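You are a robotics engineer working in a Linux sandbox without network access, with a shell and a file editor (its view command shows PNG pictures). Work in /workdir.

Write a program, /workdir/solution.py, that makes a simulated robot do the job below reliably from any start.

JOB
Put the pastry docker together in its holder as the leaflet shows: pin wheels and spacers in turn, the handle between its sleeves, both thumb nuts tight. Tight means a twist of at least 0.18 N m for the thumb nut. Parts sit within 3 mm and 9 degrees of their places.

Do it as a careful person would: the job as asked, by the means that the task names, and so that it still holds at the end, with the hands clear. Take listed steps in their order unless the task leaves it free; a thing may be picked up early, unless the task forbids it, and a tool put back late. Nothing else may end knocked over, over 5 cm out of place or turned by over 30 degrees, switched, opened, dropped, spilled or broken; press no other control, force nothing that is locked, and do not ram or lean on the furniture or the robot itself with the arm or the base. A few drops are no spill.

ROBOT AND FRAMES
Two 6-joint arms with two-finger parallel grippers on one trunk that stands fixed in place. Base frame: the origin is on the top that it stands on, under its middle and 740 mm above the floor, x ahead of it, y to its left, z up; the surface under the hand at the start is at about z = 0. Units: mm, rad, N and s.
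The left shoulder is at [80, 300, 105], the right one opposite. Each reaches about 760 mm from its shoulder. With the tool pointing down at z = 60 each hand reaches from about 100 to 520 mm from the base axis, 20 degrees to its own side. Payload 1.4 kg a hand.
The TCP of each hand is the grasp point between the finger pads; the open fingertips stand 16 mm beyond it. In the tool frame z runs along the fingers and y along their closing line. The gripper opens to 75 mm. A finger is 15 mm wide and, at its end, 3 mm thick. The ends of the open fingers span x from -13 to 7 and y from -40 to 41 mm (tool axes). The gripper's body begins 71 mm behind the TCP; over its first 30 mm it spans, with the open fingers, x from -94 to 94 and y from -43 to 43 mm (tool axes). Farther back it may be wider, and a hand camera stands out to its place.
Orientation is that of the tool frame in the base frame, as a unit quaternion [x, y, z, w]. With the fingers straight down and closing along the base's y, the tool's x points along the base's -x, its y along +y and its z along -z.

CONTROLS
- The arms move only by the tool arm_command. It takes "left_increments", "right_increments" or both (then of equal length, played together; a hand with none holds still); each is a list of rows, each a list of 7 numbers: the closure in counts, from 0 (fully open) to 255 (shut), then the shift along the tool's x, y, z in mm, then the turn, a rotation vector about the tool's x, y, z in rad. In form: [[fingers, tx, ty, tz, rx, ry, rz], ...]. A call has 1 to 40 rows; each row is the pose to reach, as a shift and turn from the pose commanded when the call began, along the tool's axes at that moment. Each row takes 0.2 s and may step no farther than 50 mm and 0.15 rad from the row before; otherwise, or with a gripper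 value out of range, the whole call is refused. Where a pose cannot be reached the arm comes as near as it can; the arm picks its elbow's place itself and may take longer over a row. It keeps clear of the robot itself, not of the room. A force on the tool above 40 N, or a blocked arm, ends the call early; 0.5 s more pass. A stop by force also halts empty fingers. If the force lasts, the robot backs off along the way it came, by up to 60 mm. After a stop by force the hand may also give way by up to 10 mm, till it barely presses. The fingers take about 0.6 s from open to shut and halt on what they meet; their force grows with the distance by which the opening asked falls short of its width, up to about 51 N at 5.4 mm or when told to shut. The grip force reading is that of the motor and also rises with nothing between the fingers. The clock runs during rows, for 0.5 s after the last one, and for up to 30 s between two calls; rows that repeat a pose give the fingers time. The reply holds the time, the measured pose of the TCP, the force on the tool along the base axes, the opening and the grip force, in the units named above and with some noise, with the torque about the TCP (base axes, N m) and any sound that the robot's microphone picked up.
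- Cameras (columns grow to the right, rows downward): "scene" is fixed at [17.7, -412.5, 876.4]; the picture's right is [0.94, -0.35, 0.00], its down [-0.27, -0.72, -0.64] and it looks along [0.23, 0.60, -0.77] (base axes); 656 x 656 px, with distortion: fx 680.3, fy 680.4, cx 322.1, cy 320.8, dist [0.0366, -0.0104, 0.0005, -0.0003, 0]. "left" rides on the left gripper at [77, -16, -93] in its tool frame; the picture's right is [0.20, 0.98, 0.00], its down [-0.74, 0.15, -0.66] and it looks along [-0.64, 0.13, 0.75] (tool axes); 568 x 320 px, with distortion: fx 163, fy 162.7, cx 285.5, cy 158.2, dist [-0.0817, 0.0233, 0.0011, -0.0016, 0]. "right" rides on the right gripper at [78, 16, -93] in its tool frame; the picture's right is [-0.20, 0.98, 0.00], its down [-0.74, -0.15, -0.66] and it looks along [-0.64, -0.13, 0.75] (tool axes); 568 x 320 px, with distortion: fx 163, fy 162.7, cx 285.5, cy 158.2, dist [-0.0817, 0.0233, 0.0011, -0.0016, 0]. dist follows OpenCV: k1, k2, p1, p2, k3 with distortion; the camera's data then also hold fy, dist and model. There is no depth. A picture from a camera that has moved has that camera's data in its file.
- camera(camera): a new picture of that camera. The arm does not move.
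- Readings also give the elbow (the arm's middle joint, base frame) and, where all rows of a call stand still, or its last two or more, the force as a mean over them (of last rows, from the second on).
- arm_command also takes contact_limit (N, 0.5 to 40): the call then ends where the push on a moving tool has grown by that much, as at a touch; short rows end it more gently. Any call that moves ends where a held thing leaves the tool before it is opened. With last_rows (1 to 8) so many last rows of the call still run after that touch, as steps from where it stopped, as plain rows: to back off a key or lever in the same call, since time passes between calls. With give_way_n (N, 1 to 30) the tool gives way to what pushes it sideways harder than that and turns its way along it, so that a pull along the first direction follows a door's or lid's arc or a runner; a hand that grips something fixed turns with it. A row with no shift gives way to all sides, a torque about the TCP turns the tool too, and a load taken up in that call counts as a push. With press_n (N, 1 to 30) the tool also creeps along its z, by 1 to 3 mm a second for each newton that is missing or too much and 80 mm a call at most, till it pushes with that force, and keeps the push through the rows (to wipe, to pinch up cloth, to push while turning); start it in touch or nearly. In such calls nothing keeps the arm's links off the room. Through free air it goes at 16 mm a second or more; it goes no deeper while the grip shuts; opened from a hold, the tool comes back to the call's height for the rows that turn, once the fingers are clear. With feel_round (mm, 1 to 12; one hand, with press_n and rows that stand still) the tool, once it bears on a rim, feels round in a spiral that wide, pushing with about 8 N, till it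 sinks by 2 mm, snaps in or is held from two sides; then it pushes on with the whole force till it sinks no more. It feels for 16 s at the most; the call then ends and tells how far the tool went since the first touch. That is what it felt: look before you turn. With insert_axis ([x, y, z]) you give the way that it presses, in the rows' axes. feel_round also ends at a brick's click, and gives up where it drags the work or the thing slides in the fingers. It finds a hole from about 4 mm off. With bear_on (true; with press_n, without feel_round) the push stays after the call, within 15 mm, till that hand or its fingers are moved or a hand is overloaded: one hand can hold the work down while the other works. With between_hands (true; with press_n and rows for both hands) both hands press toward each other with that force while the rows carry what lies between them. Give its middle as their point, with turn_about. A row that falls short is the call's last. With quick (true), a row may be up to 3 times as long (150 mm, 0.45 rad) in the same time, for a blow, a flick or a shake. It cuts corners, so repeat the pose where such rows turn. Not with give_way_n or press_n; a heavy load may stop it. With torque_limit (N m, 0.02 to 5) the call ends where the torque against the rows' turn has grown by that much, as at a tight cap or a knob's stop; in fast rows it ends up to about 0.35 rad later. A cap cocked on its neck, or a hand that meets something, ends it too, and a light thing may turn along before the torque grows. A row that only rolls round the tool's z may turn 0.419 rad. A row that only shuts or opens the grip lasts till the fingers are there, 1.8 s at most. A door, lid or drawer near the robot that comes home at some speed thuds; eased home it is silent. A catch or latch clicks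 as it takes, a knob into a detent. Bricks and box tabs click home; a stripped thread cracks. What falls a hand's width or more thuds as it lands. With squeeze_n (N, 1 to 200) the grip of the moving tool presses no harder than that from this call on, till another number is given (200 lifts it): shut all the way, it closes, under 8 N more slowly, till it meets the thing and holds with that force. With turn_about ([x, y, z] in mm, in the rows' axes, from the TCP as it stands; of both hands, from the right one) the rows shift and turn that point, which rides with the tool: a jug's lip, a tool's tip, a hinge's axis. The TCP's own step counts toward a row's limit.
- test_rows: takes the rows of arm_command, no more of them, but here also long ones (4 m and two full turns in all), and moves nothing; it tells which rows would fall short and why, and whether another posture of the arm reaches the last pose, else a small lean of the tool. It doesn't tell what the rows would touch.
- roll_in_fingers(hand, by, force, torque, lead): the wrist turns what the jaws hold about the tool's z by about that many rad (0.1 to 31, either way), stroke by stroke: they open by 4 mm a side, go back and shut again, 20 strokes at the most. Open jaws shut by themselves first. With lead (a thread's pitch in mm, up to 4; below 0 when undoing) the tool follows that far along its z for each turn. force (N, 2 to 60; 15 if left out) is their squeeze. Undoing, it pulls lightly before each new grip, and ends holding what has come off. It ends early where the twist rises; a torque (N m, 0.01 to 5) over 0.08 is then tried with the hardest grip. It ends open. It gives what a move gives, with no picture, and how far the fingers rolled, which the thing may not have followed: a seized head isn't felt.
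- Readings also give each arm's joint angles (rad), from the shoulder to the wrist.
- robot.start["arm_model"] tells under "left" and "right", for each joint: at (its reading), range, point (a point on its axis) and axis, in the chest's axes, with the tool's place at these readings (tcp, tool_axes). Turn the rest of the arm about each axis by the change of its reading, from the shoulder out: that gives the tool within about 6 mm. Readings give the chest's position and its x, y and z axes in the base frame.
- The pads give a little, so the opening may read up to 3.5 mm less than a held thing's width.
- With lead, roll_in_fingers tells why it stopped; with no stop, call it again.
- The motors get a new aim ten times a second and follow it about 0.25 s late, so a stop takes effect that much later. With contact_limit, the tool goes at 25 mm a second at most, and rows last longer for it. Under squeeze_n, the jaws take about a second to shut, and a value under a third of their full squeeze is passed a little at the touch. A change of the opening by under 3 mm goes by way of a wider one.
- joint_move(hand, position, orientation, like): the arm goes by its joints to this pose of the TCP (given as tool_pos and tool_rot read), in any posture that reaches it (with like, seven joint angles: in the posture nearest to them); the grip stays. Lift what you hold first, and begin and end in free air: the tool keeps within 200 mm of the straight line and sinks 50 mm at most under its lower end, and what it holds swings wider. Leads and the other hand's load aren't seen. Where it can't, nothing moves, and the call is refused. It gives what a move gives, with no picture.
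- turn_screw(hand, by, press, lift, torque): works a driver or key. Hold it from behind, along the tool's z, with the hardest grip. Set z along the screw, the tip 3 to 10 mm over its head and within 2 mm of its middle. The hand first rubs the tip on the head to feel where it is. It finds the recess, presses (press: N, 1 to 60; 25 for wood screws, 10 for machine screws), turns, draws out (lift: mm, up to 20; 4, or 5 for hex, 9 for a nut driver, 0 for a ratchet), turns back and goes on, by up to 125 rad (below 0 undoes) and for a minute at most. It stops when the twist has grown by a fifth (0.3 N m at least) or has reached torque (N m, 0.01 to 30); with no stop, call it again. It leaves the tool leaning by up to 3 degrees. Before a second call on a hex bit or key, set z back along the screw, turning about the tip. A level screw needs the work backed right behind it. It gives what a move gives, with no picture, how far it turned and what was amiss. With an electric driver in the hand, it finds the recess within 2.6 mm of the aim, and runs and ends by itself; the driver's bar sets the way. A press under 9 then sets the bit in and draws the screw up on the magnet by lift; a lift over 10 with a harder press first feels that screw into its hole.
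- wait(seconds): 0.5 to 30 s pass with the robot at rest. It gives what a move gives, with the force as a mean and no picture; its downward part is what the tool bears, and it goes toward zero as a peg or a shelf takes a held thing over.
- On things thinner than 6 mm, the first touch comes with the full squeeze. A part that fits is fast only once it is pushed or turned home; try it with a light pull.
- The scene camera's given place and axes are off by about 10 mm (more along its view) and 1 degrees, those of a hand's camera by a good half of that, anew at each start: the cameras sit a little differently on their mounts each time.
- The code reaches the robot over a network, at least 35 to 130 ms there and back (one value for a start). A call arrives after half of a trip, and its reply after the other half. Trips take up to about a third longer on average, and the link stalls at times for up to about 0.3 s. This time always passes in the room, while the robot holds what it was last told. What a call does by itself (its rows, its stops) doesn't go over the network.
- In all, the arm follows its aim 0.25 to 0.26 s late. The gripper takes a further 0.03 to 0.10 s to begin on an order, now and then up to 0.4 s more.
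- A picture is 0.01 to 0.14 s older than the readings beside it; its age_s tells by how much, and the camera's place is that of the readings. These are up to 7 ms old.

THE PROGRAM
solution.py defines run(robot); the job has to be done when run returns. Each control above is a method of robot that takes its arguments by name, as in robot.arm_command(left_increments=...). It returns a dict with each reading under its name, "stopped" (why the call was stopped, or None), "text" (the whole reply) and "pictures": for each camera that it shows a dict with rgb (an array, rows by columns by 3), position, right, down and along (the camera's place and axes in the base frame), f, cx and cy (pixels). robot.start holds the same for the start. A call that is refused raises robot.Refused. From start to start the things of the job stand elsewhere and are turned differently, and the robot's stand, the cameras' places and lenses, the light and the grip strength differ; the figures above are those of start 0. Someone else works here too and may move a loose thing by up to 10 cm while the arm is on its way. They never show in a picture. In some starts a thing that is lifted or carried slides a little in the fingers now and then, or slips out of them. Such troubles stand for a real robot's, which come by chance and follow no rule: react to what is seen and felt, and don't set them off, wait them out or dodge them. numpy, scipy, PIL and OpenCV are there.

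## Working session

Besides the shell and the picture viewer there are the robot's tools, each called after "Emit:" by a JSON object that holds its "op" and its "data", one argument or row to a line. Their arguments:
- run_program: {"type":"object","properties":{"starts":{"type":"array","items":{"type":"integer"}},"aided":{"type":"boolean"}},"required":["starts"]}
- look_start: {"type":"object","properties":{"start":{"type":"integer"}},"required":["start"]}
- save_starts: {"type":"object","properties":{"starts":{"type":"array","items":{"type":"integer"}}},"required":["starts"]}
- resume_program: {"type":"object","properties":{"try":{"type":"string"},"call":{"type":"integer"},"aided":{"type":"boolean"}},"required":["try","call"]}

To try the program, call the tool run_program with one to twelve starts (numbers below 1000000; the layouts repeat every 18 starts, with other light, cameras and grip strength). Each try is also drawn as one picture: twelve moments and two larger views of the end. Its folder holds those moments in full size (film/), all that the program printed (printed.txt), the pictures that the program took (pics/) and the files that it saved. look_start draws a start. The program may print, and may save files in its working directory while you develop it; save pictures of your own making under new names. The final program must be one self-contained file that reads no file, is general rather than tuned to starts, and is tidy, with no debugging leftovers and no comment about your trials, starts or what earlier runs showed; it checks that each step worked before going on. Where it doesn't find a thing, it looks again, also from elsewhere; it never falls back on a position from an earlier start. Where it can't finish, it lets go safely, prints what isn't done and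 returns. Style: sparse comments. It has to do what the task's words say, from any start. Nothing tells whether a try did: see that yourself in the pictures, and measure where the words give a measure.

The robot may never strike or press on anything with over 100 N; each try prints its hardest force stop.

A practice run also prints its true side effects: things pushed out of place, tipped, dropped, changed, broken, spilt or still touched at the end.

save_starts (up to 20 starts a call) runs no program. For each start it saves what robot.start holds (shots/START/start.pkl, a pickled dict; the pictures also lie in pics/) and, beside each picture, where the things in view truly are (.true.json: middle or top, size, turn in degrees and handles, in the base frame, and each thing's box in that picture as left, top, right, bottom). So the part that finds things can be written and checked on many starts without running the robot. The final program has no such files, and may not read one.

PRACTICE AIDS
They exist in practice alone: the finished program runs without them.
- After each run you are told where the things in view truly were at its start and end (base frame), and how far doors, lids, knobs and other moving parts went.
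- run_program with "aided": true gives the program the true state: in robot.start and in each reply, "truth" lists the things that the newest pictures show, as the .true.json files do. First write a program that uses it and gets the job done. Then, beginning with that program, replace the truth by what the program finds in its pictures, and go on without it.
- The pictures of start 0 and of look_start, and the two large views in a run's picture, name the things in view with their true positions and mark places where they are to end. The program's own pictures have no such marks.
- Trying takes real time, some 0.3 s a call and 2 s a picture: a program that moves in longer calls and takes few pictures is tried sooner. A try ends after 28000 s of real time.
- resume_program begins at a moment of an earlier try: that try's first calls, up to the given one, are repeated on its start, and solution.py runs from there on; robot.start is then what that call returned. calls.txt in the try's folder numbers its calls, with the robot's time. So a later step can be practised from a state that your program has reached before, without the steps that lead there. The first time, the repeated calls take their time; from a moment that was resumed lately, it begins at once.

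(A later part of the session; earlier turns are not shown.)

```bash
cd /workdir; wc -l src/*; cat src/a_geometry.py src/b_arm.py
```

```text
  102 src/a_geometry.py
  321 src/b_arm.py
  194 src/c_view.py
  154 src/d_shapes.py
  210 src/e_scene.py
  145 src/f_find.py
  189 src/g_table.py
  173 src/h_plan.py
  403 src/i_job.py
 1891 total
"""Puts the pastry docker together in its holder. Lengths are in mm, poses are 4x4 matrices."""
import contextlib
import copy
import functools
import itertools

import cv2
import numpy as np
from scipy.linalg import block_diag
from scipy.spatial import ConvexHull
from scipy.spatial.transform import Rotation

X, Y, Z = range(3)
DEG = np.pi / 180
DOWN = np.diag([-1.0, 1, -1, 1])
inv = np.linalg.inv
norm = np.linalg.norm


class Setback(Exception):
    """A step that did not work and may be tried again."""


# Geometry

def shift(x=0.0, y=0.0, z=0.0):
    offset = np.stack(np.broadcast_arrays(x, y, z), -1)
    pose = np.zeros(offset.shape[:-1] + (4, 4)) + np.eye(4)
    pose[..., :3, 3] = offset
    return pose


def spin(axis, angle):
    pose = np.zeros(np.shape(angle) + (4, 4)) + np.eye(4)
    i, j = (axis + 1) % 3, (axis + 2) % 3
    pose[..., i, i] = pose[..., j, j] = np.cos(angle)
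    pose[..., j, i] = np.sin(angle)
    pose[..., i, j] = -pose[..., j, i]
    return pose


def twist(motion):
    motion = np.asarray(motion, float)
    pose = shift(*motion.T[:3])
    pose[..., :3, :3] = Rotation.from_rotvec(motion[..., 3:]).as_matrix()
    return pose


def untwist(pose):
    turn = Rotation.from_matrix(pose[..., :3, :3]).as_rotvec()
    return np.concatenate([pose[..., :3, 3], turn], -1)


def apply(pose, points):
    points = np.asarray(points, float)
    origin = pose[..., :3, 3] if points.ndim == 1 else pose[..., None, :3, 3]
    return points @ np.swapaxes(pose[..., :3, :3], -1, -2) + origin


def adjoint(pose):
    turn = pose[:3, :3]
    return np.block([[turn, np.cross(pose[:3, 3], turn.T).T], [np.zeros((3, 3)), turn]])


def heading(pose):
    return np.arctan2(pose[1, 0], pose[0, 0])


def apart(one, other):
    return norm(one[:2, 3] - other[:2, 3])


def grid(*axes):
    return np.array(list(itertools.product(*axes)), float).T


def block(x, y, top, radius=0.0, length=0.0, width=0.0, yaw=0.0, slope=0.0):
    """An obstacle on the table: a rectangle grown by radius that leans along its length by slope."""
    return [x, y, top, radius, length / 2, width / 2, yaw, slope]


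def block_round(points, radius=0.0):
    (x, y), (length, width), angle = cv2.minAreaRect(points[:, :2].astype(np.float32))
    return block(x, y, points[:, Z].max() + radius, radius, length, width, angle * DEG)


def clearance(balls, radii, blocks):
    """The least gap between each set of balls and the blocks."""
    gap = np.full(balls.shape[:-1], 60, np.float32)
    bx, by, bz = np.moveaxis(balls.astype(np.float32), -1, 0)
    ceiling = bz - radii - 60
    for x, y, top, radius, length, width, yaw, slope in blocks:
        near = ceiling < top
        dx, dy, z = bx[near] - x, by[near] - y, bz[near]
        along = np.abs(dx * np.cos(yaw) + dy * np.sin(yaw) - slope * z) - length
        across = np.abs(dy * np.cos(yaw) - dx * np.sin(yaw)) - width
        side = np.hypot(np.maximum(along, 0), np.maximum(across, 0))
        side += np.minimum(np.maximum(along, across), 0) - radius
        distance = np.hypot(np.maximum(side, 0), np.maximum(z - top, 0))
        distance += np.minimum(np.maximum(side, z - top), 0)
        gap[near] = np.minimum(gap[near], distance - np.broadcast_to(radii, near.shape)[near])
    return gap.min(-1)


# The arms

class Chain:
    """An arm's kinematics. A posture is six joint angles, zero with the tool straight down."""

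    AXES = (Z, Y, Y, Y, X, Z)
    REST = np.array([0, 0, 1, 1, 1, 0]) * np.pi / 2

    def __init__(self, model, chest):
        joints = np.flatnonzero(norm(model["axis"], axis=1))
        moved, points, signs = shift(*chest), [], []
        for joint, rest, rest_axis in zip(joints, self.REST, self.AXES):
            point, axis = np.array(model["point"][joint]), np.array(model["axis"][joint])
            points.append(apply(moved, point))
            signs.append(np.sign(moved[rest_axis, :3] @ axis))
            turn = twist(np.r_[0, 0, 0, axis * (rest - model["at"][joint])])
            moved = moved @ shift(*point) @ turn @ shift(*-point)
        points[4] = points[5] = np.array([points[5][X], points[5][Y], points[4][Z]])
        self.base = points[0]
        self.links = np.diff(points, axis=0, prepend=0)
        self.links[1:, Y] = 0
        self.flange = shift(*(apply(moved, model["tcp"]) - points[5])) @ DOWN
        self.joints, self.signs = joints, np.array(signs)
        self.low, self.high = np.sort(self.posture(np.transpose(model["range"])), 0)

    def posture(self, readings):
        return (readings[..., self.joints] - self.REST) * self.signs

    def frames(self, posture):
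        frame, frames = np.eye(4), []
        for joint, axis in enumerate(self.AXES):
            frame = frame @ shift(*self.links[joint]) @ spin(axis, posture[..., joint])
            frames.append(frame)
        return frames

    def tool(self, posture):
        return self.frames(posture)[-1] @ self.flange

    def solve(self, tool):
        """The elbow-up posture for each tool pose, NaN where it is too far."""
        wrist = tool @ inv(self.flange)
        x, y, z = np.moveaxis(wrist[..., :3, 3] - self.base, -1, 0)
        swing = np.arctan2(y, x)
        turn = spin(Z, -swing) @ wrist
        pitch = np.arctan2(turn[..., 0, 2], turn[..., 2, 2])
        lean = -np.arcsin(np.clip(turn[..., 1, 2], -1, 1))
        roll = np.arctan2(turn[..., 1, 0], turn[..., 1, 1])
        rise, upper, fore, drop = self.links[1:5, Z] + 1j * self.links[1:5, X]
        span = z + 1j * np.hypot(x, y) - rise - drop * np.exp(1j * pitch)
        cosine = (abs(span) ** 2 - abs(upper) ** 2 - abs(fore) ** 2) / (2 * abs(upper * fore))
        elbow = np.arccos(np.where(abs(cosine) < 1, cosine, np.nan)) - np.angle(fore / upper)
        shoulder = np.angle(span) - np.angle(upper + fore * np.exp(1j * elbow))
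        return np.stack([swing, shoulder, elbow, pitch - shoulder - elbow, lean, roll], -1)

    def stance(self, swing, reach, height, tilt, lean=0, roll=0):
        """The posture with the wrist at this place about the base; angles in degrees."""
        wrist = shift(*self.base[:2]) @ spin(Z, swing * DEG) @ shift(reach, 0, height)
        turn = spin(Y, -tilt * DEG) @ spin(X, lean * DEG) @ spin(Z, roll * DEG)
        return self.solve(wrist @ turn @ self.flange)

    def margin(self, posture):
        gap = np.minimum(posture - self.low, self.high - posture).min(-1)
        return np.nan_to_num(gap, nan=-1)


def hand_balls(opening, camera):
    """Balls (x, y, z, radius) in the tool frame that fill the fingers, the palm and the camera."""
    balls = []
    for z, radius, back in ((13.5, 2, 3), (5, 2.5, -4), (-5, 3.2, -13), (-16, 5, -22),
                            (-29, 7.5, -33), (-43, 10, -50), (-57, 13, -74)):
        for x in np.linspace(back, 7 - radius, int((7 - back) / (5 + radius)) + 1):
            balls += [[x, side * (opening / 2 + radius), z, radius] for side in (-1, 1)]
    balls += [[x, y, -75, 11] for x, y in grid(np.linspace(-84, -4, 6), range(-34, 35, 17)).T]
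    balls += [[-44, 0, z, 32] for z in (-105, -140)]
    balls += [[*point, 9] for point in np.linspace([0, 0, -112], camera, 5)[:-1]]
    return np.array(balls + [[*(camera + [5, 0, -6]), 21]])


class Link:
    """The robot and its newest readings."""

    def __init__(self, robot):
        self.robot, self.reply = robot, robot.start

    def call(self, control, **arguments):
        try:
            reply = getattr(self.robot, control)(**arguments)
        except self.robot.Refused as refusal:
            raise Setback(f"{control} was refused: {refusal}") from refusal
        if control != "camera":
            self.reply = reply
        return reply


class Arm:
    """Moves one arm in true coordinates, by way of its calibration."""

    def __init__(self, link, side):
        self.link, self.side = link, side
        model = link.reply["arm_model"][side]
        self.chain = Chain(model, link.reply["chest position"])
        self.outward = np.sign(self.chain.base[Y])
        start = self.chain.tool(self.chain.posture(np.array(model["at"])))
        self.drawn_mount = inv(start) @ camera_pose(link.reply["pictures"][side])
        self.errors = np.zeros(17)
        self.local = np.eye(4)
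        self.closure = 0
        self.load = None
        self.rest = self.posture
        self.failures = []

    def reading(self, name):
        return np.array(self.link.reply[f"{self.side}_{name}"])

    @property
    def posture(self):
        return self.chain.posture(self.reading("joint angles"))

    @property
    def read_pose(self):
        return self.chain.tool(self.posture)

    @property
    def opening(self):
        return float(self.reading("grip_width"))

    @property
    def mount(self):
        return self.drawn_mount @ twist(self.errors[11:])

    @property
    def stand(self):
        base = shift(*self.chain.base)
        return base @ twist(np.r_[self.errors[6:11], 0]) @ inv(base)

    def tool(self, posture=None):
        posture = self.posture if posture is None else posture
        return self.local @ self.stand @ self.chain.tool(posture + self.errors[:6])

    def solve(self, tool):
        return self.chain.solve(inv(self.local @ self.stand) @ tool) - self.errors[:6]

    def camera(self, posture):
        """The camera's pose, and how each calibration error moves it, in its own axes."""
        stand = self.stand
        frames = [stand @ frame for frame in self.chain.frames(posture + self.errors[:6])]
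        pose = frames[-1] @ self.chain.flange @ self.mount
        back = inv(pose)
        joints = [adjoint(back @ frame)[:, 3 + axis] for frame, axis in zip(frames, Chain.AXES)]
        footing = adjoint(back @ stand @ shift(*self.chain.base))[:, :5]
        return pose, np.hstack([np.transpose(joints), footing, np.eye(6)])

    def gap(self, postures, blocks, opening, load=None):
        """The room that arm, hand and load have at each posture; negative if out of range."""
        usable = self.chain.margin(postures) > 0.02
        gaps = np.full(usable.shape, -50.0)
        frames = self.chain.frames(postures[usable] + self.errors[:6])
        frames = [self.local @ self.stand @ frame for frame in frames]
        tools = frames[5] @ self.chain.flange
        hand = hand_balls(opening, self.drawn_mount[:3, 3])
        hand = hand if load is None else np.vstack([hand, load])
        fore = apply(frames[2], np.outer(np.linspace(0, 1, 6), self.chain.links[3]))
        wrist = apply(frames[4], [[0, 0, 0], [55, 0, 0]])
        gaps[usable] = np.min([clearance(apply(tools, hand[:, :3]), hand[:, 3], blocks),
                               clearance(np.hstack([fore, wrist]), 42, blocks),
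                               self.own_gap(postures[usable], load)], 0)
        return gaps

    def own_gap(self, postures, load):
        """The room to the arm's own base and upper arm, with the wide hand that the robot assumes."""
        flanks = [[x, y, z, 11] for x, y, z in grid((-83, -42, 0), (-54, 54), (-72, -92)).T]
        hand = np.vstack([hand_balls(75, self.drawn_mount[:3, 3]), flanks, *([] if load is None else [load])])
        frames = self.chain.frames(postures)
        balls = apply(frames[5] @ self.chain.flange, hand[:, :3])
        x, y, z = np.moveaxis(apply(inv(frames[1]), balls), -1, 0)
        upper = np.sqrt(x * x + y * y + (z - z.clip(0, 200)) ** 2) - hand[:, 3] - 48
        base = [block(*self.chain.base[:2], 130, 50), block(*self.chain.base[:2], 60, 7, 72, 200)]
        return np.minimum(upper.min(-1, initial=60), clearance(balls, hand[:, 3], base))

    def blocks(self, posture):
        """The arm as an obstacle to the other."""
        joints = np.array([frame[:3, 3] for frame in self.chain.frames(posture)])
        tool = self.tool(posture)
        return ([block_round(joints[[0, 2]], 55), block_round(joints[2:], 55),
                 block_round(apply(tool, self.drawn_mount[None, :3, 3]), 27)]
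                + [block_round(apply(tool, body)) for body in hand_bodies(30)])

    def steps(self, start, goal, length=35, angle=0.125):
        """Postures along the straight way in joint space, without the start."""
        tools = self.chain.tool(np.linspace(start, goal, 9))
        motion = untwist(inv(tools[:-1]) @ tools[1:]) * 8
        count = max(norm(motion[:, :3], axis=1).max() / length,
                    norm(motion[:, 3:], axis=1).max() / angle)
        return np.linspace(start, goal, int(count) + 2)[1:]

    def route(self, goal, blocks, opening):
        """Corner postures of a free way to the goal."""
        start = self.posture
        load = None if self.load is None else self.load.balls
        ends = np.clip([start, goal], self.chain.low + 0.03, self.chain.high - 0.03)
        ends = self.gap(ends, blocks, opening, load)

        def free(one, other):
            way = self.steps(one, other, 9, 0.07)
            spare = [end - 1.5 + np.abs(way - posture).max(1) * 25
                     for end, posture in zip(ends, (start, goal))]
            return np.all(self.gap(way, blocks, opening, load) > np.minimum(14, np.min(spare, 0)))

        if free(start, goal):
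            return [goal]
        random = np.random.default_rng(0)
        vias = start + (goal - start) * random.uniform(-0.1, 1.1, (600, 1))
        vias += random.normal([0, -0.2, 0, 0, 0, 0], [0.25, 0.3, 0.3, 0.3, 0.25, 0.4], (600, 6))
        vias = vias[self.gap(vias, blocks, opening, load) > 20]
        heads, tails = [], []
        for via in sorted(vias, key=lambda via: norm(via - start) + norm(via - goal))[:120]:
            head, tail = free(start, via), free(via, goal)
            if head and tail:
                return [via, goal]
            heads += [via] * int(head)
            tails += [via] * int(tail)
        for head, tail in itertools.product(heads[:15], tails[:15]):
            if free(head, tail):
                return [head, tail, goal]
        raise Setback("no free way")

    def command(self, motions, **options):
        rows = [[self.closure, *motion] for motion in np.asarray(motions, float).tolist()]
        return self.link.call("arm_command", **{f"{self.side}_increments": rows}, **options)["stopped"]

    def follow(self, postures, **options):
        if np.isnan(postures).any():
            raise Setback("out of reach")
        for first in range(0, len(postures), 24):
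            tools = self.chain.tool(np.array(postures[first:first + 24]))
            stopped = self.command(untwist(inv(self.read_pose) @ tools), **options)
            if stopped:
                return stopped
        return None

    def travel(self, goal, blocks, opening=None):
        way = [self.posture]
        for corner in self.route(goal, blocks, max(self.opening, opening or 0)):
            way += [*self.steps(way[-1], corner), corner]
        if opening is not None:
            self.closure = closure(opening)
        stopped = self.follow(way[1:])
        self.local = np.eye(4)
        if stopped:
            raise Setback(f"the arm was held up: {stopped}")
        if np.abs(self.posture - goal).max() > 0.12:
            self.failures.append(goal)
            raise Setback("the arm fell short")

    def slide(self, goal, stride=16, **options):
        start = self.tool()
        motion = untwist(inv(start) @ goal)
        count = int(max(norm(motion[:3]) / stride, norm(motion[3:]) / 0.1)) + 1
        shares = np.minimum(np.arange(1, count + 2) / count, 1)
        stopped = self.follow(self.solve(start @ twist(np.outer(shares, motion))), **options)
        if stopped:
            raise Setback(f"the hand was held up: {stopped}")

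    def settle(self, goal, tolerance=0.5, tries=4):
        """Takes out what the soft joints leave of a move."""
        for _ in range(tries):
            miss = untwist(inv(self.tool()) @ goal)
            if norm(miss[:3]) < tolerance and norm(miss[3:]) < 0.012:
                return
            if norm(miss[:3]) > 15 or norm(miss[3:]) > 0.14 or self.command([0.75 * miss]):
                self.failures.append(self.solve(goal))
                raise Setback("the hand did not get to its place")

    def swing(self, axis, home, angle, step=8 * DEG, **options):
        """Turns the hand about the axis's z till it is at this angle from the pose home."""
        now = untwist(self.tool() @ inv(home))[5]
        angles = np.linspace(now, angle, int(abs(angle - now) / step) + 2)[1:]
        return self.follow(self.solve(axis @ spin(Z, angles) @ inv(axis) @ home), **options)

    def set_fingers(self, opening, **options):
        self.closure = closure(opening)
        self.command(np.zeros((1, 6)), **options)

    def over(self, goal):
        return (self.tool() - goal)[Z, 3]

    @property
    def axes(self):
        """The room's axes as the rows have to name them."""
        moved = self.chain.tool(self.solve(shift(*np.eye(3) * -0.1) @ self.tool()))
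        axes = (inv(self.read_pose) @ moved)[:, :3, 3] / -0.1
        return np.where(np.isnan(axes), self.tool()[:3, :3], axes)

    @property
    def down(self):
        return (-self.axes[Z]).tolist()

    def sink(self, goal, height, force=4, wriggles=()):
        """Presses down till the tool is at this height over goal or stalls; gives its height."""
        wriggles = [0, *wriggles]
        while wriggles and (before := self.over(goal)) > height:
            count = 8 if wriggles[0] else int(np.clip((before - height) / 2.5 + 2, 4, 12))
            angles = np.arange(count) * np.pi / 3.5
            rows = np.column_stack([np.sin(angles), np.sin(2 * angles)]) @ self.axes[:2] * wriggles[0]
            stopped = self.command(np.pad(rows, ((0, 0), (0, 3))), press_n=force, insert_axis=self.down)
            if stopped:
                raise Setback(f"the press was stopped: {stopped}")
            if before - self.over(goal) < 1.2:
                wriggles.pop(0)
        return self.over(goal)


def closure(opening):
    return int(np.clip((75 - opening) * 3.4, 0, 255))


def camera_pose(picture):
    axes = np.transpose([picture["right"], picture["down"], picture["along"]])
    return twist(np.r_[picture["position"], Rotation.from_matrix(axes).as_rotvec()])
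```

```bash
cd /workdir; cat src/h_plan.py
```

```text
# Planning

def grip(point, tilt, pad, turn=np.eye(4)):
    """The tool's pose in a part's frame, with the pad's point (x, z) at this point of the part."""
    return shift(*point) @ turn @ spin(Y, -tilt * DEG) @ DOWN @ shift(-pad[0], 0, -pad[1])


TILTS = {24: 0, 32: 0.5, 16: 0.5, 40: 3, 6: 3, -12: 5, -28: 7, 52: 7}
SIDEWAYS = spin(X, np.pi / 2) @ spin(Z, -np.pi / 2)
GRIPS = {
    "wheel": [(cost, grip((0, 0, 7.5), tilt, (0, 10.5))) for tilt, cost in TILTS.items()],
    "spacer": [(cost, grip((0, 0, 7), tilt, (1, 11.5))) for tilt, cost in TILTS.items()],
    "nut": [(cost, grip((0, 0, 9), tilt, (2, 11.5))) for tilt, cost in TILTS.items()],
    "sleeve": [(cost + extra, grip((0, 0, height), tilt, (-2, 6)))
               for tilt, cost in TILTS.items() for height, extra in ((28, 0), (18, 1.5))],
    "handle": [(abs(lean) / 6 + abs(tilt - 20) / 15 + (along > 50) * 3,
                grip((along, 0, 12.2), tilt, (1, 8.5 + abs(lean) / 7), spin(X, lean * DEG) @ spin(Z, turn)))
               for lean in (0, -10, 10, -18, 18, -25, 25) for turn in (0, np.pi)
               for tilt in (-15, 5, 20, 35) for along in (48, 74)],
    "plate": [(cost + extra + abs(lean) / 2, grip((0, 0, 2.5), tilt, pad, spin(X, lean * DEG)))
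              for tilt, cost in TILTS.items() for lean in (0, -12, 12, -18, 18)
              for pad, extra in (((0, 9.5), 0), ((1, 11.5), 2), ((3, 13.8), 6))[:3 - bool(lean)]],
    "frame": [(abs(tilt - 40) / 5 + pad[1] / 3, grip((BAR, 0, 45), tilt, pad, SIDEWAYS))
              for tilt in (12, 26, 33, 40, 47) for pad in ((-2, 6), (1, 10))]
             + [(0, grip((AXLE, 0, 114), tilt, (-2, 6), spin(Z, turn * DEG)))
                for tilt in (12, 28) for turn in range(-90, 91, 30)]}
WIDTHS = {"wheel": 52, "spacer": 21.5, "sleeve": 22, "nut": 25, "handle": 22.5, "plate": 29.5,
          "frame": 10}
OPENINGS = {"wheel": 75, "spacer": 42, "sleeve": 44, "nut": 45, "handle": 38, "plate": 41, "frame": 32}
AZIMUTH = 15 * DEG
HOVER = 65


def turns(kind):
    """The turns about its own axis that leave a part as it was."""
    step = AZIMUTH if kind in ROUND else np.pi if kind == "plate" else 2 * np.pi
    return spin(Z, np.arange(0, 6.28, step))


class Place:
    """Where a part is to go: an offset from another thing, and the way down to there."""

    def __init__(self, kind, base, offset, entry, release=0.0):
        self.kind, self.base, self.offset, self.entry = kind, base, offset, entry
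        self.heights = [entry + (9 if entry > 0 else HOVER), entry, release]
        self.screwed = kind == "nut" and entry > 0
        self.part = None
        self.turned = 0

    @property
    def pose(self):
        return self.offset if self.base is None else self.base.pose @ self.offset


def rate(arm, tools, heights, blocks, opening):
    """How good each tool pose is to come down to, and minus infinity where it cannot be done."""
    postures = arm.solve(shift(z=np.reshape(heights, (-1,) + (1,) * (tools.ndim - 2)) + 3) @ tools)
    hand = hand_balls(opening, arm.drawn_mount[:3, 3])
    lowest = (apply(tools, hand[:, :3])[..., Z] - hand[:, 3]).min(-1) + min(heights)
    margin = arm.chain.margin(postures).min(0)
    for failure in arm.failures:
        margin[(np.abs(postures - failure).max(-1) < 0.14).any(0)] = -1
    postures[:, (lowest < -0.5) | (margin < 0.04)] = np.nan
    gaps = arm.gap(postures, blocks, opening).min(0)
    strain = np.abs(postures[0, ..., 4:]).sum(-1) + 3 * np.maximum(-0.7 - postures[-1, ..., 2], 0)
    return np.where(gaps > 2.5, np.minimum(gaps, 14) + 20 * np.minimum(margin, 0.25) - 2 * strain, -np.inf)


def rate_picks(arm, kind, pose, grips, blocks):
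    ways = turns(kind)
    if kind in ROUND and pose[Z, Z] < 0.8:
        centre = shift(*SHAPES[kind].centre)
        ways = np.concatenate([ways, centre @ spin(X, np.pi) @ inv(centre) @ ways])
    tools = pose @ ways @ grips[:, None]
    return rate(arm, tools, [HOVER, 30, 0], blocks, OPENINGS[kind]), tools


def rate_places(arm, place, grips, blocks):
    """Like rate_picks; also for how many steps of azimuth the hand can then turn clockwise."""
    tools = place.pose @ turns(place.kind) @ grips[:, None]
    scores = rate(arm, tools, place.heights, blocks, WIDTHS[place.kind] + 14)
    strokes = np.zeros(scores.shape, int)
    if place.screwed:
        ahead = np.array([np.roll(scores, step, 1) for step in range(8)])
        worst = np.minimum.accumulate(ahead)[3:] + 3 * np.arange(5)[:, None, None]
        scores, strokes = worst.max(0), worst.argmax(0) + 3
    return scores, tools, strokes


def best_transfer(arms, kind, pose, place, obstacles):
    """The best way to bring a part straight to the place: its score, the arm and the pick pose."""
    costs, grips = map(np.array, zip(*GRIPS[kind]))
    best = -np.inf, None, None
    for arm in arms:
        blocks = obstacles(arm)
        scores, tools = rate_picks(arm, kind, pose, grips, blocks)
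        usable = np.isfinite(scores.max(1))
        if usable.any():
            ends = rate_places(arm, place, grips[usable], blocks)[0].max(1)
            scores = scores[usable] + (ends - costs[usable])[:, None]
            if scores.max() > best[0]:
                best = scores.max(), arm, tools[usable][np.unravel_index(scores.argmax(), scores.shape)]
    return best


def best_screwing(arms, place, obstacles, active):
    """The arm, tool pose and stroke that are best for turning a nut that sits on its stud."""
    costs, grips = map(np.array, zip(*GRIPS["nut"]))
    options = []
    for arm in arms:
        scores, tools, strokes = rate_places(arm, place, grips, obstacles(arm))
        scores += 4 * (arm is active) - costs[:, None]
        best = np.unravel_index(scores.argmax(), scores.shape)
        options.append((scores[best], arm, tools[best], strokes[best] * AZIMUTH))
    score, arm, tool, stroke = max(options, key=lambda option: option[0])
    if score == -np.inf:
        raise Setback("there is no room to turn the nut")
    return arm, tool, stroke


def free_spots(kind, near, blocks):
    """Resting poses for a part on open table, the handiest first."""
    spots = grid(range(170, 440, 45), range(-405, 590, 45)).T
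    spots = spots[np.argsort(norm((spots - [280, near[Y]]) * [1.5, 1], axis=1))]
    rest = RESTS[kind][-1 if kind == "plate" else 0]
    yaws = [0] if kind in ROUND else np.arange(0, 6.28 / (1 + (kind == "plate")), np.pi / 4)
    for spot, yaw in itertools.product(spots, yaws):
        pose = shift(*spot) @ spin(Z, yaw) @ rest
        if clearance(Thing(kind, pose, None).balls[:, :3], 0, blocks) > 35:
            yield pose


def best_relay(arms, part, place, obstacles):
    """A free spot on the way to the place, with the arm and pick pose that get the part there."""
    costs, grips = map(np.array, zip(*GRIPS[part.kind]))
    able = [arm for arm in arms
            if np.isfinite(rate_picks(arm, part.kind, part.pose, grips, obstacles(arm, False))[0].max())]
    near = (part.middle + place.pose[:3, 3]) / 2
    spots = free_spots(part.kind, near, obstacles(None)) if able else []
    best = -np.inf, None, None, None
    for tried, pose in enumerate(itertools.islice(spots, 80)):
        stop = Place(part.kind, None, pose, 0)
        there, arm, tool = best_transfer(able, part.kind, part.pose, stop, lambda arm: obstacles(arm, False))
        if arm is not None:
            score = there + best_transfer(arms, part.kind, pose, place, obstacles)[0]
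            best = max(best, (score, arm, tool, stop), key=lambda option: option[0])
        if best[0] > 50 - 2 * tried:
            break
    return best


def best_handover(arms, part, place, obstacles):
    """Like best_relay, with a pose in the air at which the other arm can take the part."""
    grips = np.array([tool for _, tool in GRIPS[part.kind]])
    best = -np.inf, None, None, None
    for giver, taker in (arms, arms[::-1]):
        blocks, others = obstacles(giver), obstacles(taker)
        picks, tools = rate_picks(giver, part.kind, part.pose, grips, blocks)
        usable = np.flatnonzero(np.isfinite(picks[:, 0]))
        for z, x, y, yaw in grid((55, 85), (260, 320), (40, -30), np.arange(-5, 6) / 2).T:
            pose = shift(x, y * taker.outward, z) @ spin(Z, yaw - np.pi / 2)
            if not len(usable) or clearance(Thing(part.kind, pose, None).corners, 0, blocks) < 15:
                continue
            there = rate(giver, pose @ grips[usable], [20, 0], blocks, 30) + picks[usable, 0]
            for score, way in zip(there, usable):
                if score + 38 > best[0]:
                    crowded = others + giver.blocks(giver.solve(pose @ grips[way]))
                    score += best_transfer([taker], part.kind, pose, place, lambda _: crowded)[0]
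                    if score > best[0] + 1:
                        best = score, giver, tools[way, 0], Place(part.kind, None, pose, 0)
    return best
```

```bash
cd /workdir; cat src/i_job.py
```

```text
# The job

HEIGHTS = {"wheel": 14, "spacer": 12, "sleeve": 48, "handle": 24}
STEPS = ([("frame", 0)] + [("wheel", AXLE), ("spacer", AXLE)] * 4 + [("wheel", AXLE)]
         + [("sleeve", BAR), ("handle", BAR), ("sleeve", BAR), ("plate", 0), ("nut", AXLE), ("nut", BAR)])
TAPS = [(0, 0), (1, 0), (-1, 0), (0, 0), (2, 0), (-2, 0), (0.5, 0.87), (-0.5, -0.87), (-0.5, 0.87),
        (0.5, -0.87), (3, 0), (-3, 0)]
LEAD_IN, TURNS = 5, 6
TIGHT = 0.35


class Job:
    def __init__(self, robot):
        self.table = Table(robot)
        self.arms = self.table.arms
        self.done = 0
        self.places = []
        self.frame = None
        self.lost = None
        self.giver = None
        self.clear_height = 0
        self.unseen = []

    def lay_out(self):
        """Works out every part's seat; the frame stands in for itself until it is seated."""
        holders = [thing for thing in self.table.things if thing.kind == "holder"]
        if not holders:
            raise Setback("the holder was not found")
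        seat = Place("frame", holders[0], shift(z=HOLDER_TOP), 15)
        self.frame = Thing("frame", seat.pose, np.diag([0.8, 0.8, 0.3, 0.012, 0.005, 0.02]))
        self.places, stacks = [seat], {AXLE: 5, BAR: 5}
        for kind, rod in STEPS[1:]:
            height = {"plate": SHOULDER, "nut": SHOULDER + 5}.get(kind) or stacks[rod]
            release = max(SHOULDER - height - 3, 0) if kind in ("wheel", "spacer", "sleeve") else 0
            self.places.append(Place(kind, self.frame, shift(rod, 0, height), STUD_TOP - height, release))
            if kind in HEIGHTS:
                stacks[rod] += HEIGHTS[kind]

    def loose(self, kind):
        return [thing for thing in self.table.things
                if thing.kind == kind and thing.landmark and thing is not self.frame]

    def plan(self, parts, place, later=()):
        """The next move toward the place: score, part, arm, pick pose and where the part goes."""
        def obstacles(part):
            def blocks(arm, ahead=True):
                gone = [thing for thing in self.table.things if ahead and thing.kind in gone_by_then]
                extra = [each for thing in later if ahead for each in thing.blocks]
                return self.table.obstacles(arm, [part] + gone) + extra
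            return blocks

        gone_by_then = {thing.kind for thing in later} - {place.kind, "sleeve"}
        options = []
        for part in parts:
            score, arm, tool = best_transfer(self.arms, part.kind, part.pose, place, obstacles(part))
            options.append((score + 2 * (arm is self.table.active), part, arm, tool, place))
        for part in parts:
            if max(option[0] for option in options) == -np.inf:
                detour = best_handover if part.kind == "frame" else best_relay
                score, arm, tool, stop = detour(self.arms, part, place, obstacles(part))
                options.append((score, part, arm, tool, stop))
        best = max(options, key=lambda option: option[0])
        if best[0] == -np.inf:
            raise Setback(f"no way was found to take the {place.kind}")
        return best[1:]

    def make_room(self):
        """Moves the parts that would be out of reach once the docker has grown."""
        for part in [thing for kind in WIDTHS for thing in self.loose(kind) if kind != "frame"]:
            last = max(i for i, place in enumerate(self.places) if place.kind == part.kind)
            later = [Thing(place.kind, place.pose, None) for place in self.places[:last]]
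            try:
                _, arm, tool, stop = self.plan([part], self.places[last], later)
                if stop.base is None:
                    self.pick(arm, part, tool)
                    self.set_down(arm, stop)
            except Setback:
                with contextlib.suppress(Setback):
                    self.recover()
                    self.empty_hands()

    def pick(self, arm, part, tool):
        table, opening = self.table, OPENINGS[part.kind]
        table.go(arm, arm.solve(shift(z=HOVER) @ tool), opening)
        before, view, self.clear_height = part.pose, table.look(arm), tool[Z, 3] + HOVER
        if not table.refind(part, view) and self.giver is None:
            table.things.remove(part)
            self.lost = part.kind, part.middle, [view]
            raise Setback(f"the {part.kind} is gone from its place")
        tool = (shift(*(part.pose - before)[:3, 3]) if part.upright else part.pose @ inv(before)) @ tool
        if rate(arm, tool[None], [30, 1.5], table.obstacles(arm, [part]), opening)[0] == -np.inf:
            raise Setback(f"there is no room at the {part.kind}")
        above = shift(z=16 if part.kind == "frame" else part.corners[:, Z].max() + 10 - tool[Z, 3] + 8) @ tool
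        try:
            arm.slide(above)
            arm.settle(above, 1.2, 2)
            arm.slide(tool)
            arm.settle(tool, 0.7)
            arm.set_fingers(0, squeeze_n=200)
            if not -4.5 < arm.opening - WIDTHS[part.kind] < 3:
                raise Setback(f"the {part.kind} was missed")
        except Setback:
            arm.set_fingers(opening)
            raise
        arm.load = copy.copy(part)
        arm.load.pose = inv(arm.tool()) @ part.pose
        try:
            if self.giver is not None:
                self.hand_over(arm)
        finally:
            table.things.remove(part)
        arm.slide(shift(z=HOVER * (tool[Z, 3] < 100)) @ tool, 22)

    def hold_out(self, arm, stop):
        """Keeps the load in the air for the other hand to take."""
        self.table.go(arm, arm.solve(stop.pose @ inv(arm.load.pose)))
        self.table.look(arm)
        self.table.things.append(copy.copy(arm.load))
        self.table.note(self.table.things[-1], arm.tool() @ arm.load.pose)
        arm.rest, self.giver, self.table.active = arm.posture, arm, None

    def hand_over(self, taker):
        giver, self.giver, giver.load = self.giver, None, None
        giver.set_fingers(OPENINGS[taker.load.kind])
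        giver.slide(giver.tool() @ shift(z=-45))
        taker.rest, self.table.active = taker.posture, giver
        try:
            self.table.park(giver)
        finally:
            self.table.active = taker

    def seat_pose(self, arm, place):
        """The tool pose that seats the load as it is held, and the stroke that is free there."""
        hold = inv(arm.load.pose)
        if place.kind in ROUND:
            if hold[Z, Z] > 0:
                centre = shift(*arm.load.shape.centre)
                hold = centre @ spin(X, np.pi) @ inv(centre) @ hold
            hold = spin(Z, np.arctan2(hold[X, Y], hold[Y, Y])) @ hold
        scores, tools, strokes = rate_places(arm, place, hold[None], self.table.obstacles(arm))
        turn = norm(untwist(inv(arm.tool()) @ tools[0])[:, 3:], axis=1)
        best = np.argmax(scores[0] + 4 * (turn < 0.13))
        if scores[0, best] == -np.inf:
            raise Setback(f"the {place.kind} is held awkwardly")
        return tools[0, best], strokes[0, best] * AZIMUTH

    def line_up(self, arm, place, doubt=False):
        """Brings the load over the place and measures both; gives what seat_pose gives."""
        looked = False
        for _ in range(5):
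            goal, stroke = self.seat_pose(arm, place)
            hover = shift(z=place.heights[0]) @ goal
            miss = untwist(inv(arm.tool()) @ hover)
            if norm(miss[:3]) > 12 or norm(miss[3:]) > 0.2:
                self.table.go(arm, arm.solve(hover))
            elif looked:
                self.clear_height = hover[Z, 3]
                return goal, stroke
            self.check_hold(arm)
            self.table.look(arm, doubt and not looked)
            looked = True
        raise Setback(f"the {place.kind} could not be lined up")

    @staticmethod
    def check_hold(arm):
        if arm.opening < WIDTHS[arm.load.kind] - 6:
            raise Setback(f"the {arm.load.kind} slipped out")

    def release(self, arm, place):
        """Lets go; gives the part, at the place."""
        self.check_hold(arm)
        part, arm.load = arm.load, None
        part.pose = place.pose
        arm.set_fingers(min(WIDTHS[part.kind] + 16, 75))
        return part

    def set_down(self, arm, stop):
        goal, _ = self.line_up(arm, stop)
        arm.slide(shift(z=5) @ goal)
        arm.sink(goal, -1, 3)
        self.table.things.append(self.release(arm, stop))
        self.table.note(self.table.things[-1], stop.pose)
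        arm.slide(shift(z=HOVER) @ goal, 22)

    @staticmethod
    def approach(arm, place, goal, offset):
        """Puts the load just over its rod, off by ahead and aside as the camera sees it."""
        goal = shift(*spin(Z, heading(goal))[:2, :2] @ offset) @ goal
        above = shift(z=place.entry + 3) @ goal
        arm.slide(above)
        arm.settle(above, 0.5)
        return goal

    def insert(self, arm, place):
        """Feels a ring or the plate over the rods' ends, or the frame into its holes."""
        aim, enough = (place.entry - 22, place.entry - 19.5) if place.kind in HEIGHTS else (0.5, 4)
        for tried, tap in enumerate(TAPS):
            goal, _ = self.line_up(arm, place, tried == 3)
            goal = self.approach(arm, place, goal, np.multiply(tap, 1.6 if place.kind == "plate" else 3))
            height = arm.sink(goal, aim, 6 if place.kind == "frame" else 4)
            if aim + 1 < height < place.entry - 4:
                height = arm.sink(goal, aim, 5, (1.2, 2, 3))
            if height < enough:
                return goal
            arm.slide(shift(z=place.heights[0] - height) @ arm.tool())
        raise Setback(f"the {place.kind} would not go on")

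    def lower(self, arm, goal):
        """Takes a ring down its rod as far as the hand has room."""
        heights = np.arange(arm.over(goal), 1.5, -3)
        postures = arm.solve(shift(z=heights) @ goal)
        free = np.logical_and.accumulate(arm.gap(postures, self.table.obstacles(arm), arm.opening + 14) > 4)
        if free.sum() > 1:
            arm.slide(shift(z=heights[free][-1]) @ goal, 10)

    def start_nut(self, arm, place):
        """Feels the stud's end with the nut's face, then turns the nut till it drops over it."""
        goal = self.approach(arm, place, self.line_up(arm, place)[0], (0, 6.5))
        arm.sink(goal, place.entry - 8, 3)
        end = arm.read_pose[Z, 3]
        for tried, tap in enumerate(TAPS):
            arm.slide(shift(z=place.heights[0] - arm.over(goal)) @ arm.tool())
            goal, stroke = self.line_up(arm, place, tried == 3)
            goal = self.approach(arm, place, goal, np.multiply(tap, 1.6))
            arm.sink(goal, place.entry - 1, 3)
            axis, start = shift(*apply(arm.tool(), arm.load.middle)), arm.tool()
            arm.swing(axis, start, -stroke, press_n=3, insert_axis=arm.down)
            if arm.read_pose[Z, 3] < end - 2.7:
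                place.turned = stroke / (2 * np.pi)
                return arm.tool()
            arm.swing(axis, start, 0)
        raise Setback("the nut would not go on")

    def fit_part(self, arm, place):
        goal = self.start_nut(arm, place) if place.screwed else self.insert(arm, place)
        if place.kind in HEIGHTS:
            self.lower(arm, goal)
        part = self.release(arm, place)
        place.part = self.frame if place.kind == "frame" else part
        place.part.landmark = place.kind == "frame"
        self.table.things.append(place.part)
        if place.screwed:
            part.pose = shift(z=TURNS) @ part.pose
        up = shift(z=place.heights[0] + 4) @ goal
        arm.slide(goal @ shift(z=-45) if place.kind == "frame" else up, 22)

    def confirm(self, place):
        """Checks by sight that the part is at its place, or else looks for it on the table."""
        table, part = self.table, place.part
        near = [] if table.active is None else [table.look(table.active)]
        for view in itertools.chain(near, itertools.islice(table.tour(part.middle), 3)):
            others = [thing for thing in table.things if thing is not part]
            part.support = examine(part.kind, part.pose, [view], others, 1, 1).support
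            if part.support > 0.42:
                return
        table.things.remove(part)
        if table.search(part.kind, part.middle):
            place.part = None
            raise Setback(f"the {part.kind} fell off")
        table.things.append(part)
        self.unseen.append(part.kind)

    def screw(self, place):
        """Runs the nut down in strokes till it is tight."""
        table, before = self.table, place.pose
        arm, goal, stroke = best_screwing(self.arms, place, lambda arm: table.obstacles(arm, [place.part]),
                                          table.active)
        self.clear_height = goal[Z, 3] + place.heights[0] + 8
        table.go(arm, arm.solve(shift(z=place.heights[0] + 8) @ goal), 42)
        table.look(arm)
        goal, axis, drag = place.pose @ inv(before) @ goal, shift(*place.pose[:3, 3]), []
        arm.slide(shift(z=TURNS + 1) @ goal)
        tight = False
        try:
            while not tight:
                place.part.pose = shift(z=max(TURNS - place.turned, 0)) @ place.pose
                home = place.part.pose @ inv(place.pose) @ goal
                arm.set_fingers(37)
                arm.swing(axis, home, 0, 22 * DEG, quick=True)
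                arm.settle(home, 1.3, 2)
                arm.set_fingers(0, squeeze_n=25)
                if abs(arm.opening - WIDTHS["nut"]) > 4 or place.turned > 2 * TURNS:
                    raise Setback("the nut does not run down")
                if arm.swing(axis, home, -stroke, torque_limit=0.25):
                    tight = self.tighten(arm, axis, home, stroke, np.median(drag or [0.1]))
                else:
                    drag.append(arm.reading("wrist_torque")[Z])
                place.turned -= untwist(arm.tool() @ inv(home))[5] / (2 * np.pi)
        finally:
            arm.set_fingers(42)
        if place.turned < TURNS - 2.5:
            arm.failures.append(arm.posture)
            raise Setback("the nut binds before it is down")
        place.part.pose = place.pose
        arm.slide(shift(z=place.heights[0] + 4) @ arm.tool(), 22)

    @staticmethod
    def tighten(arm, axis, home, stroke, drag):
        """Turns on in small steps; tells whether the twist has grown by enough beyond the drag."""
        arm.set_fingers(0, squeeze_n=200)
        twists = [0]
        for angle in np.arange(untwist(arm.tool() @ inv(home))[5], -stroke, -3 * DEG):
            arm.swing(axis, home, angle - 3 * DEG)
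            twists.append(arm.reading("wrist_torque")[Z] - drag)
            if min(twists[-2:]) > TIGHT or min(twists[-6:]) > 0.8 * TIGHT:
                return True
        return False

    def recover(self):
        """Gets the hand up and clear after a setback, and finds what has been lost."""
        arm = self.table.active
        if arm is None:
            return
        if arm.load is not None:
            arm.set_fingers(0)
            if arm.opening < WIDTHS[arm.load.kind] - 6:
                self.lost, arm.load = (arm.load.kind, arm.tool()[:3, 3], []), None
        up = shift(z=max(self.clear_height - arm.tool()[Z, 3], 10)) @ arm.tool()
        if arm.chain.margin(arm.solve(up)) > 0:
            arm.slide(up)
        if self.lost is not None:
            lost, self.lost = self.lost, None
            self.table.search(*lost)

    def empty_hands(self):
        for arm in self.arms:
            if arm.load is not None:
                hold = inv(arm.load.pose)[None]
                blocks = self.table.obstacles(arm)
                for pose in free_spots(arm.load.kind, arm.tool()[:3, 3], blocks):
                    stop = Place(arm.load.kind, None, pose, 0)
                    if rate_places(arm, stop, hold, blocks)[0].max() > 5:
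                        self.set_down(arm, stop)
                        break

    def advance(self, place):
        """Brings a part to the place, or nearer to it."""
        arm, stop = self.table.active, place
        if arm is None or arm.load is None:
            if not self.loose(place.kind) and not self.table.search(place.kind, place.pose[:3, 3]):
                raise Setback(f"no {place.kind} was found")
            part, arm, tool, stop = self.plan(self.loose(place.kind), place)
            self.pick(arm, part, tool)
        if stop is place:
            self.fit_part(arm, place)
        elif place.kind == "frame":
            self.hold_out(arm, stop)
        else:
            self.set_down(arm, stop)

    def mount(self, place):
        setbacks = []
        for _ in range(14):
            try:
                if place.part is None:
                    self.advance(place)
                if place.part is not None:
                    self.confirm(place)
                    if place.screwed:
                        self.screw(place)
                        self.confirm(place)
                    return
            except Setback as setback:
                setbacks.append(setback)
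                with contextlib.suppress(Setback):
                    self.recover()
                    if len(setbacks) % 2 == 0:
                        self.empty_hands()
        raise setbacks[-1] if setbacks else Setback(f"the {place.kind} did not get to its place")

    def prepare(self):
        self.table.survey()
        self.table.park(self.table.active)
        self.lay_out()
        self.make_room()

    def work(self):
        self.prepare()
        for place in self.places:
            self.mount(place)
            self.done += 1

    def withdraw(self):
        self.empty_hands()
        if self.table.active is not None:
            self.table.park(self.table.active)


def run(robot):
    job = Job(robot)
    try:
        job.work()
    except Setback as setback:
        print(f"Stopped: {setback}.")
        print("Not fitted:", ", ".join(kind for kind, _ in STEPS[job.done:]))
    if job.unseen:
        print("Fitted by touch, but not seen in place:", ", ".join(job.unseen))
    try:
        job.withdraw()
    except Setback as setback:
        print(f"The hand could not be put aside: {setback}.")
```

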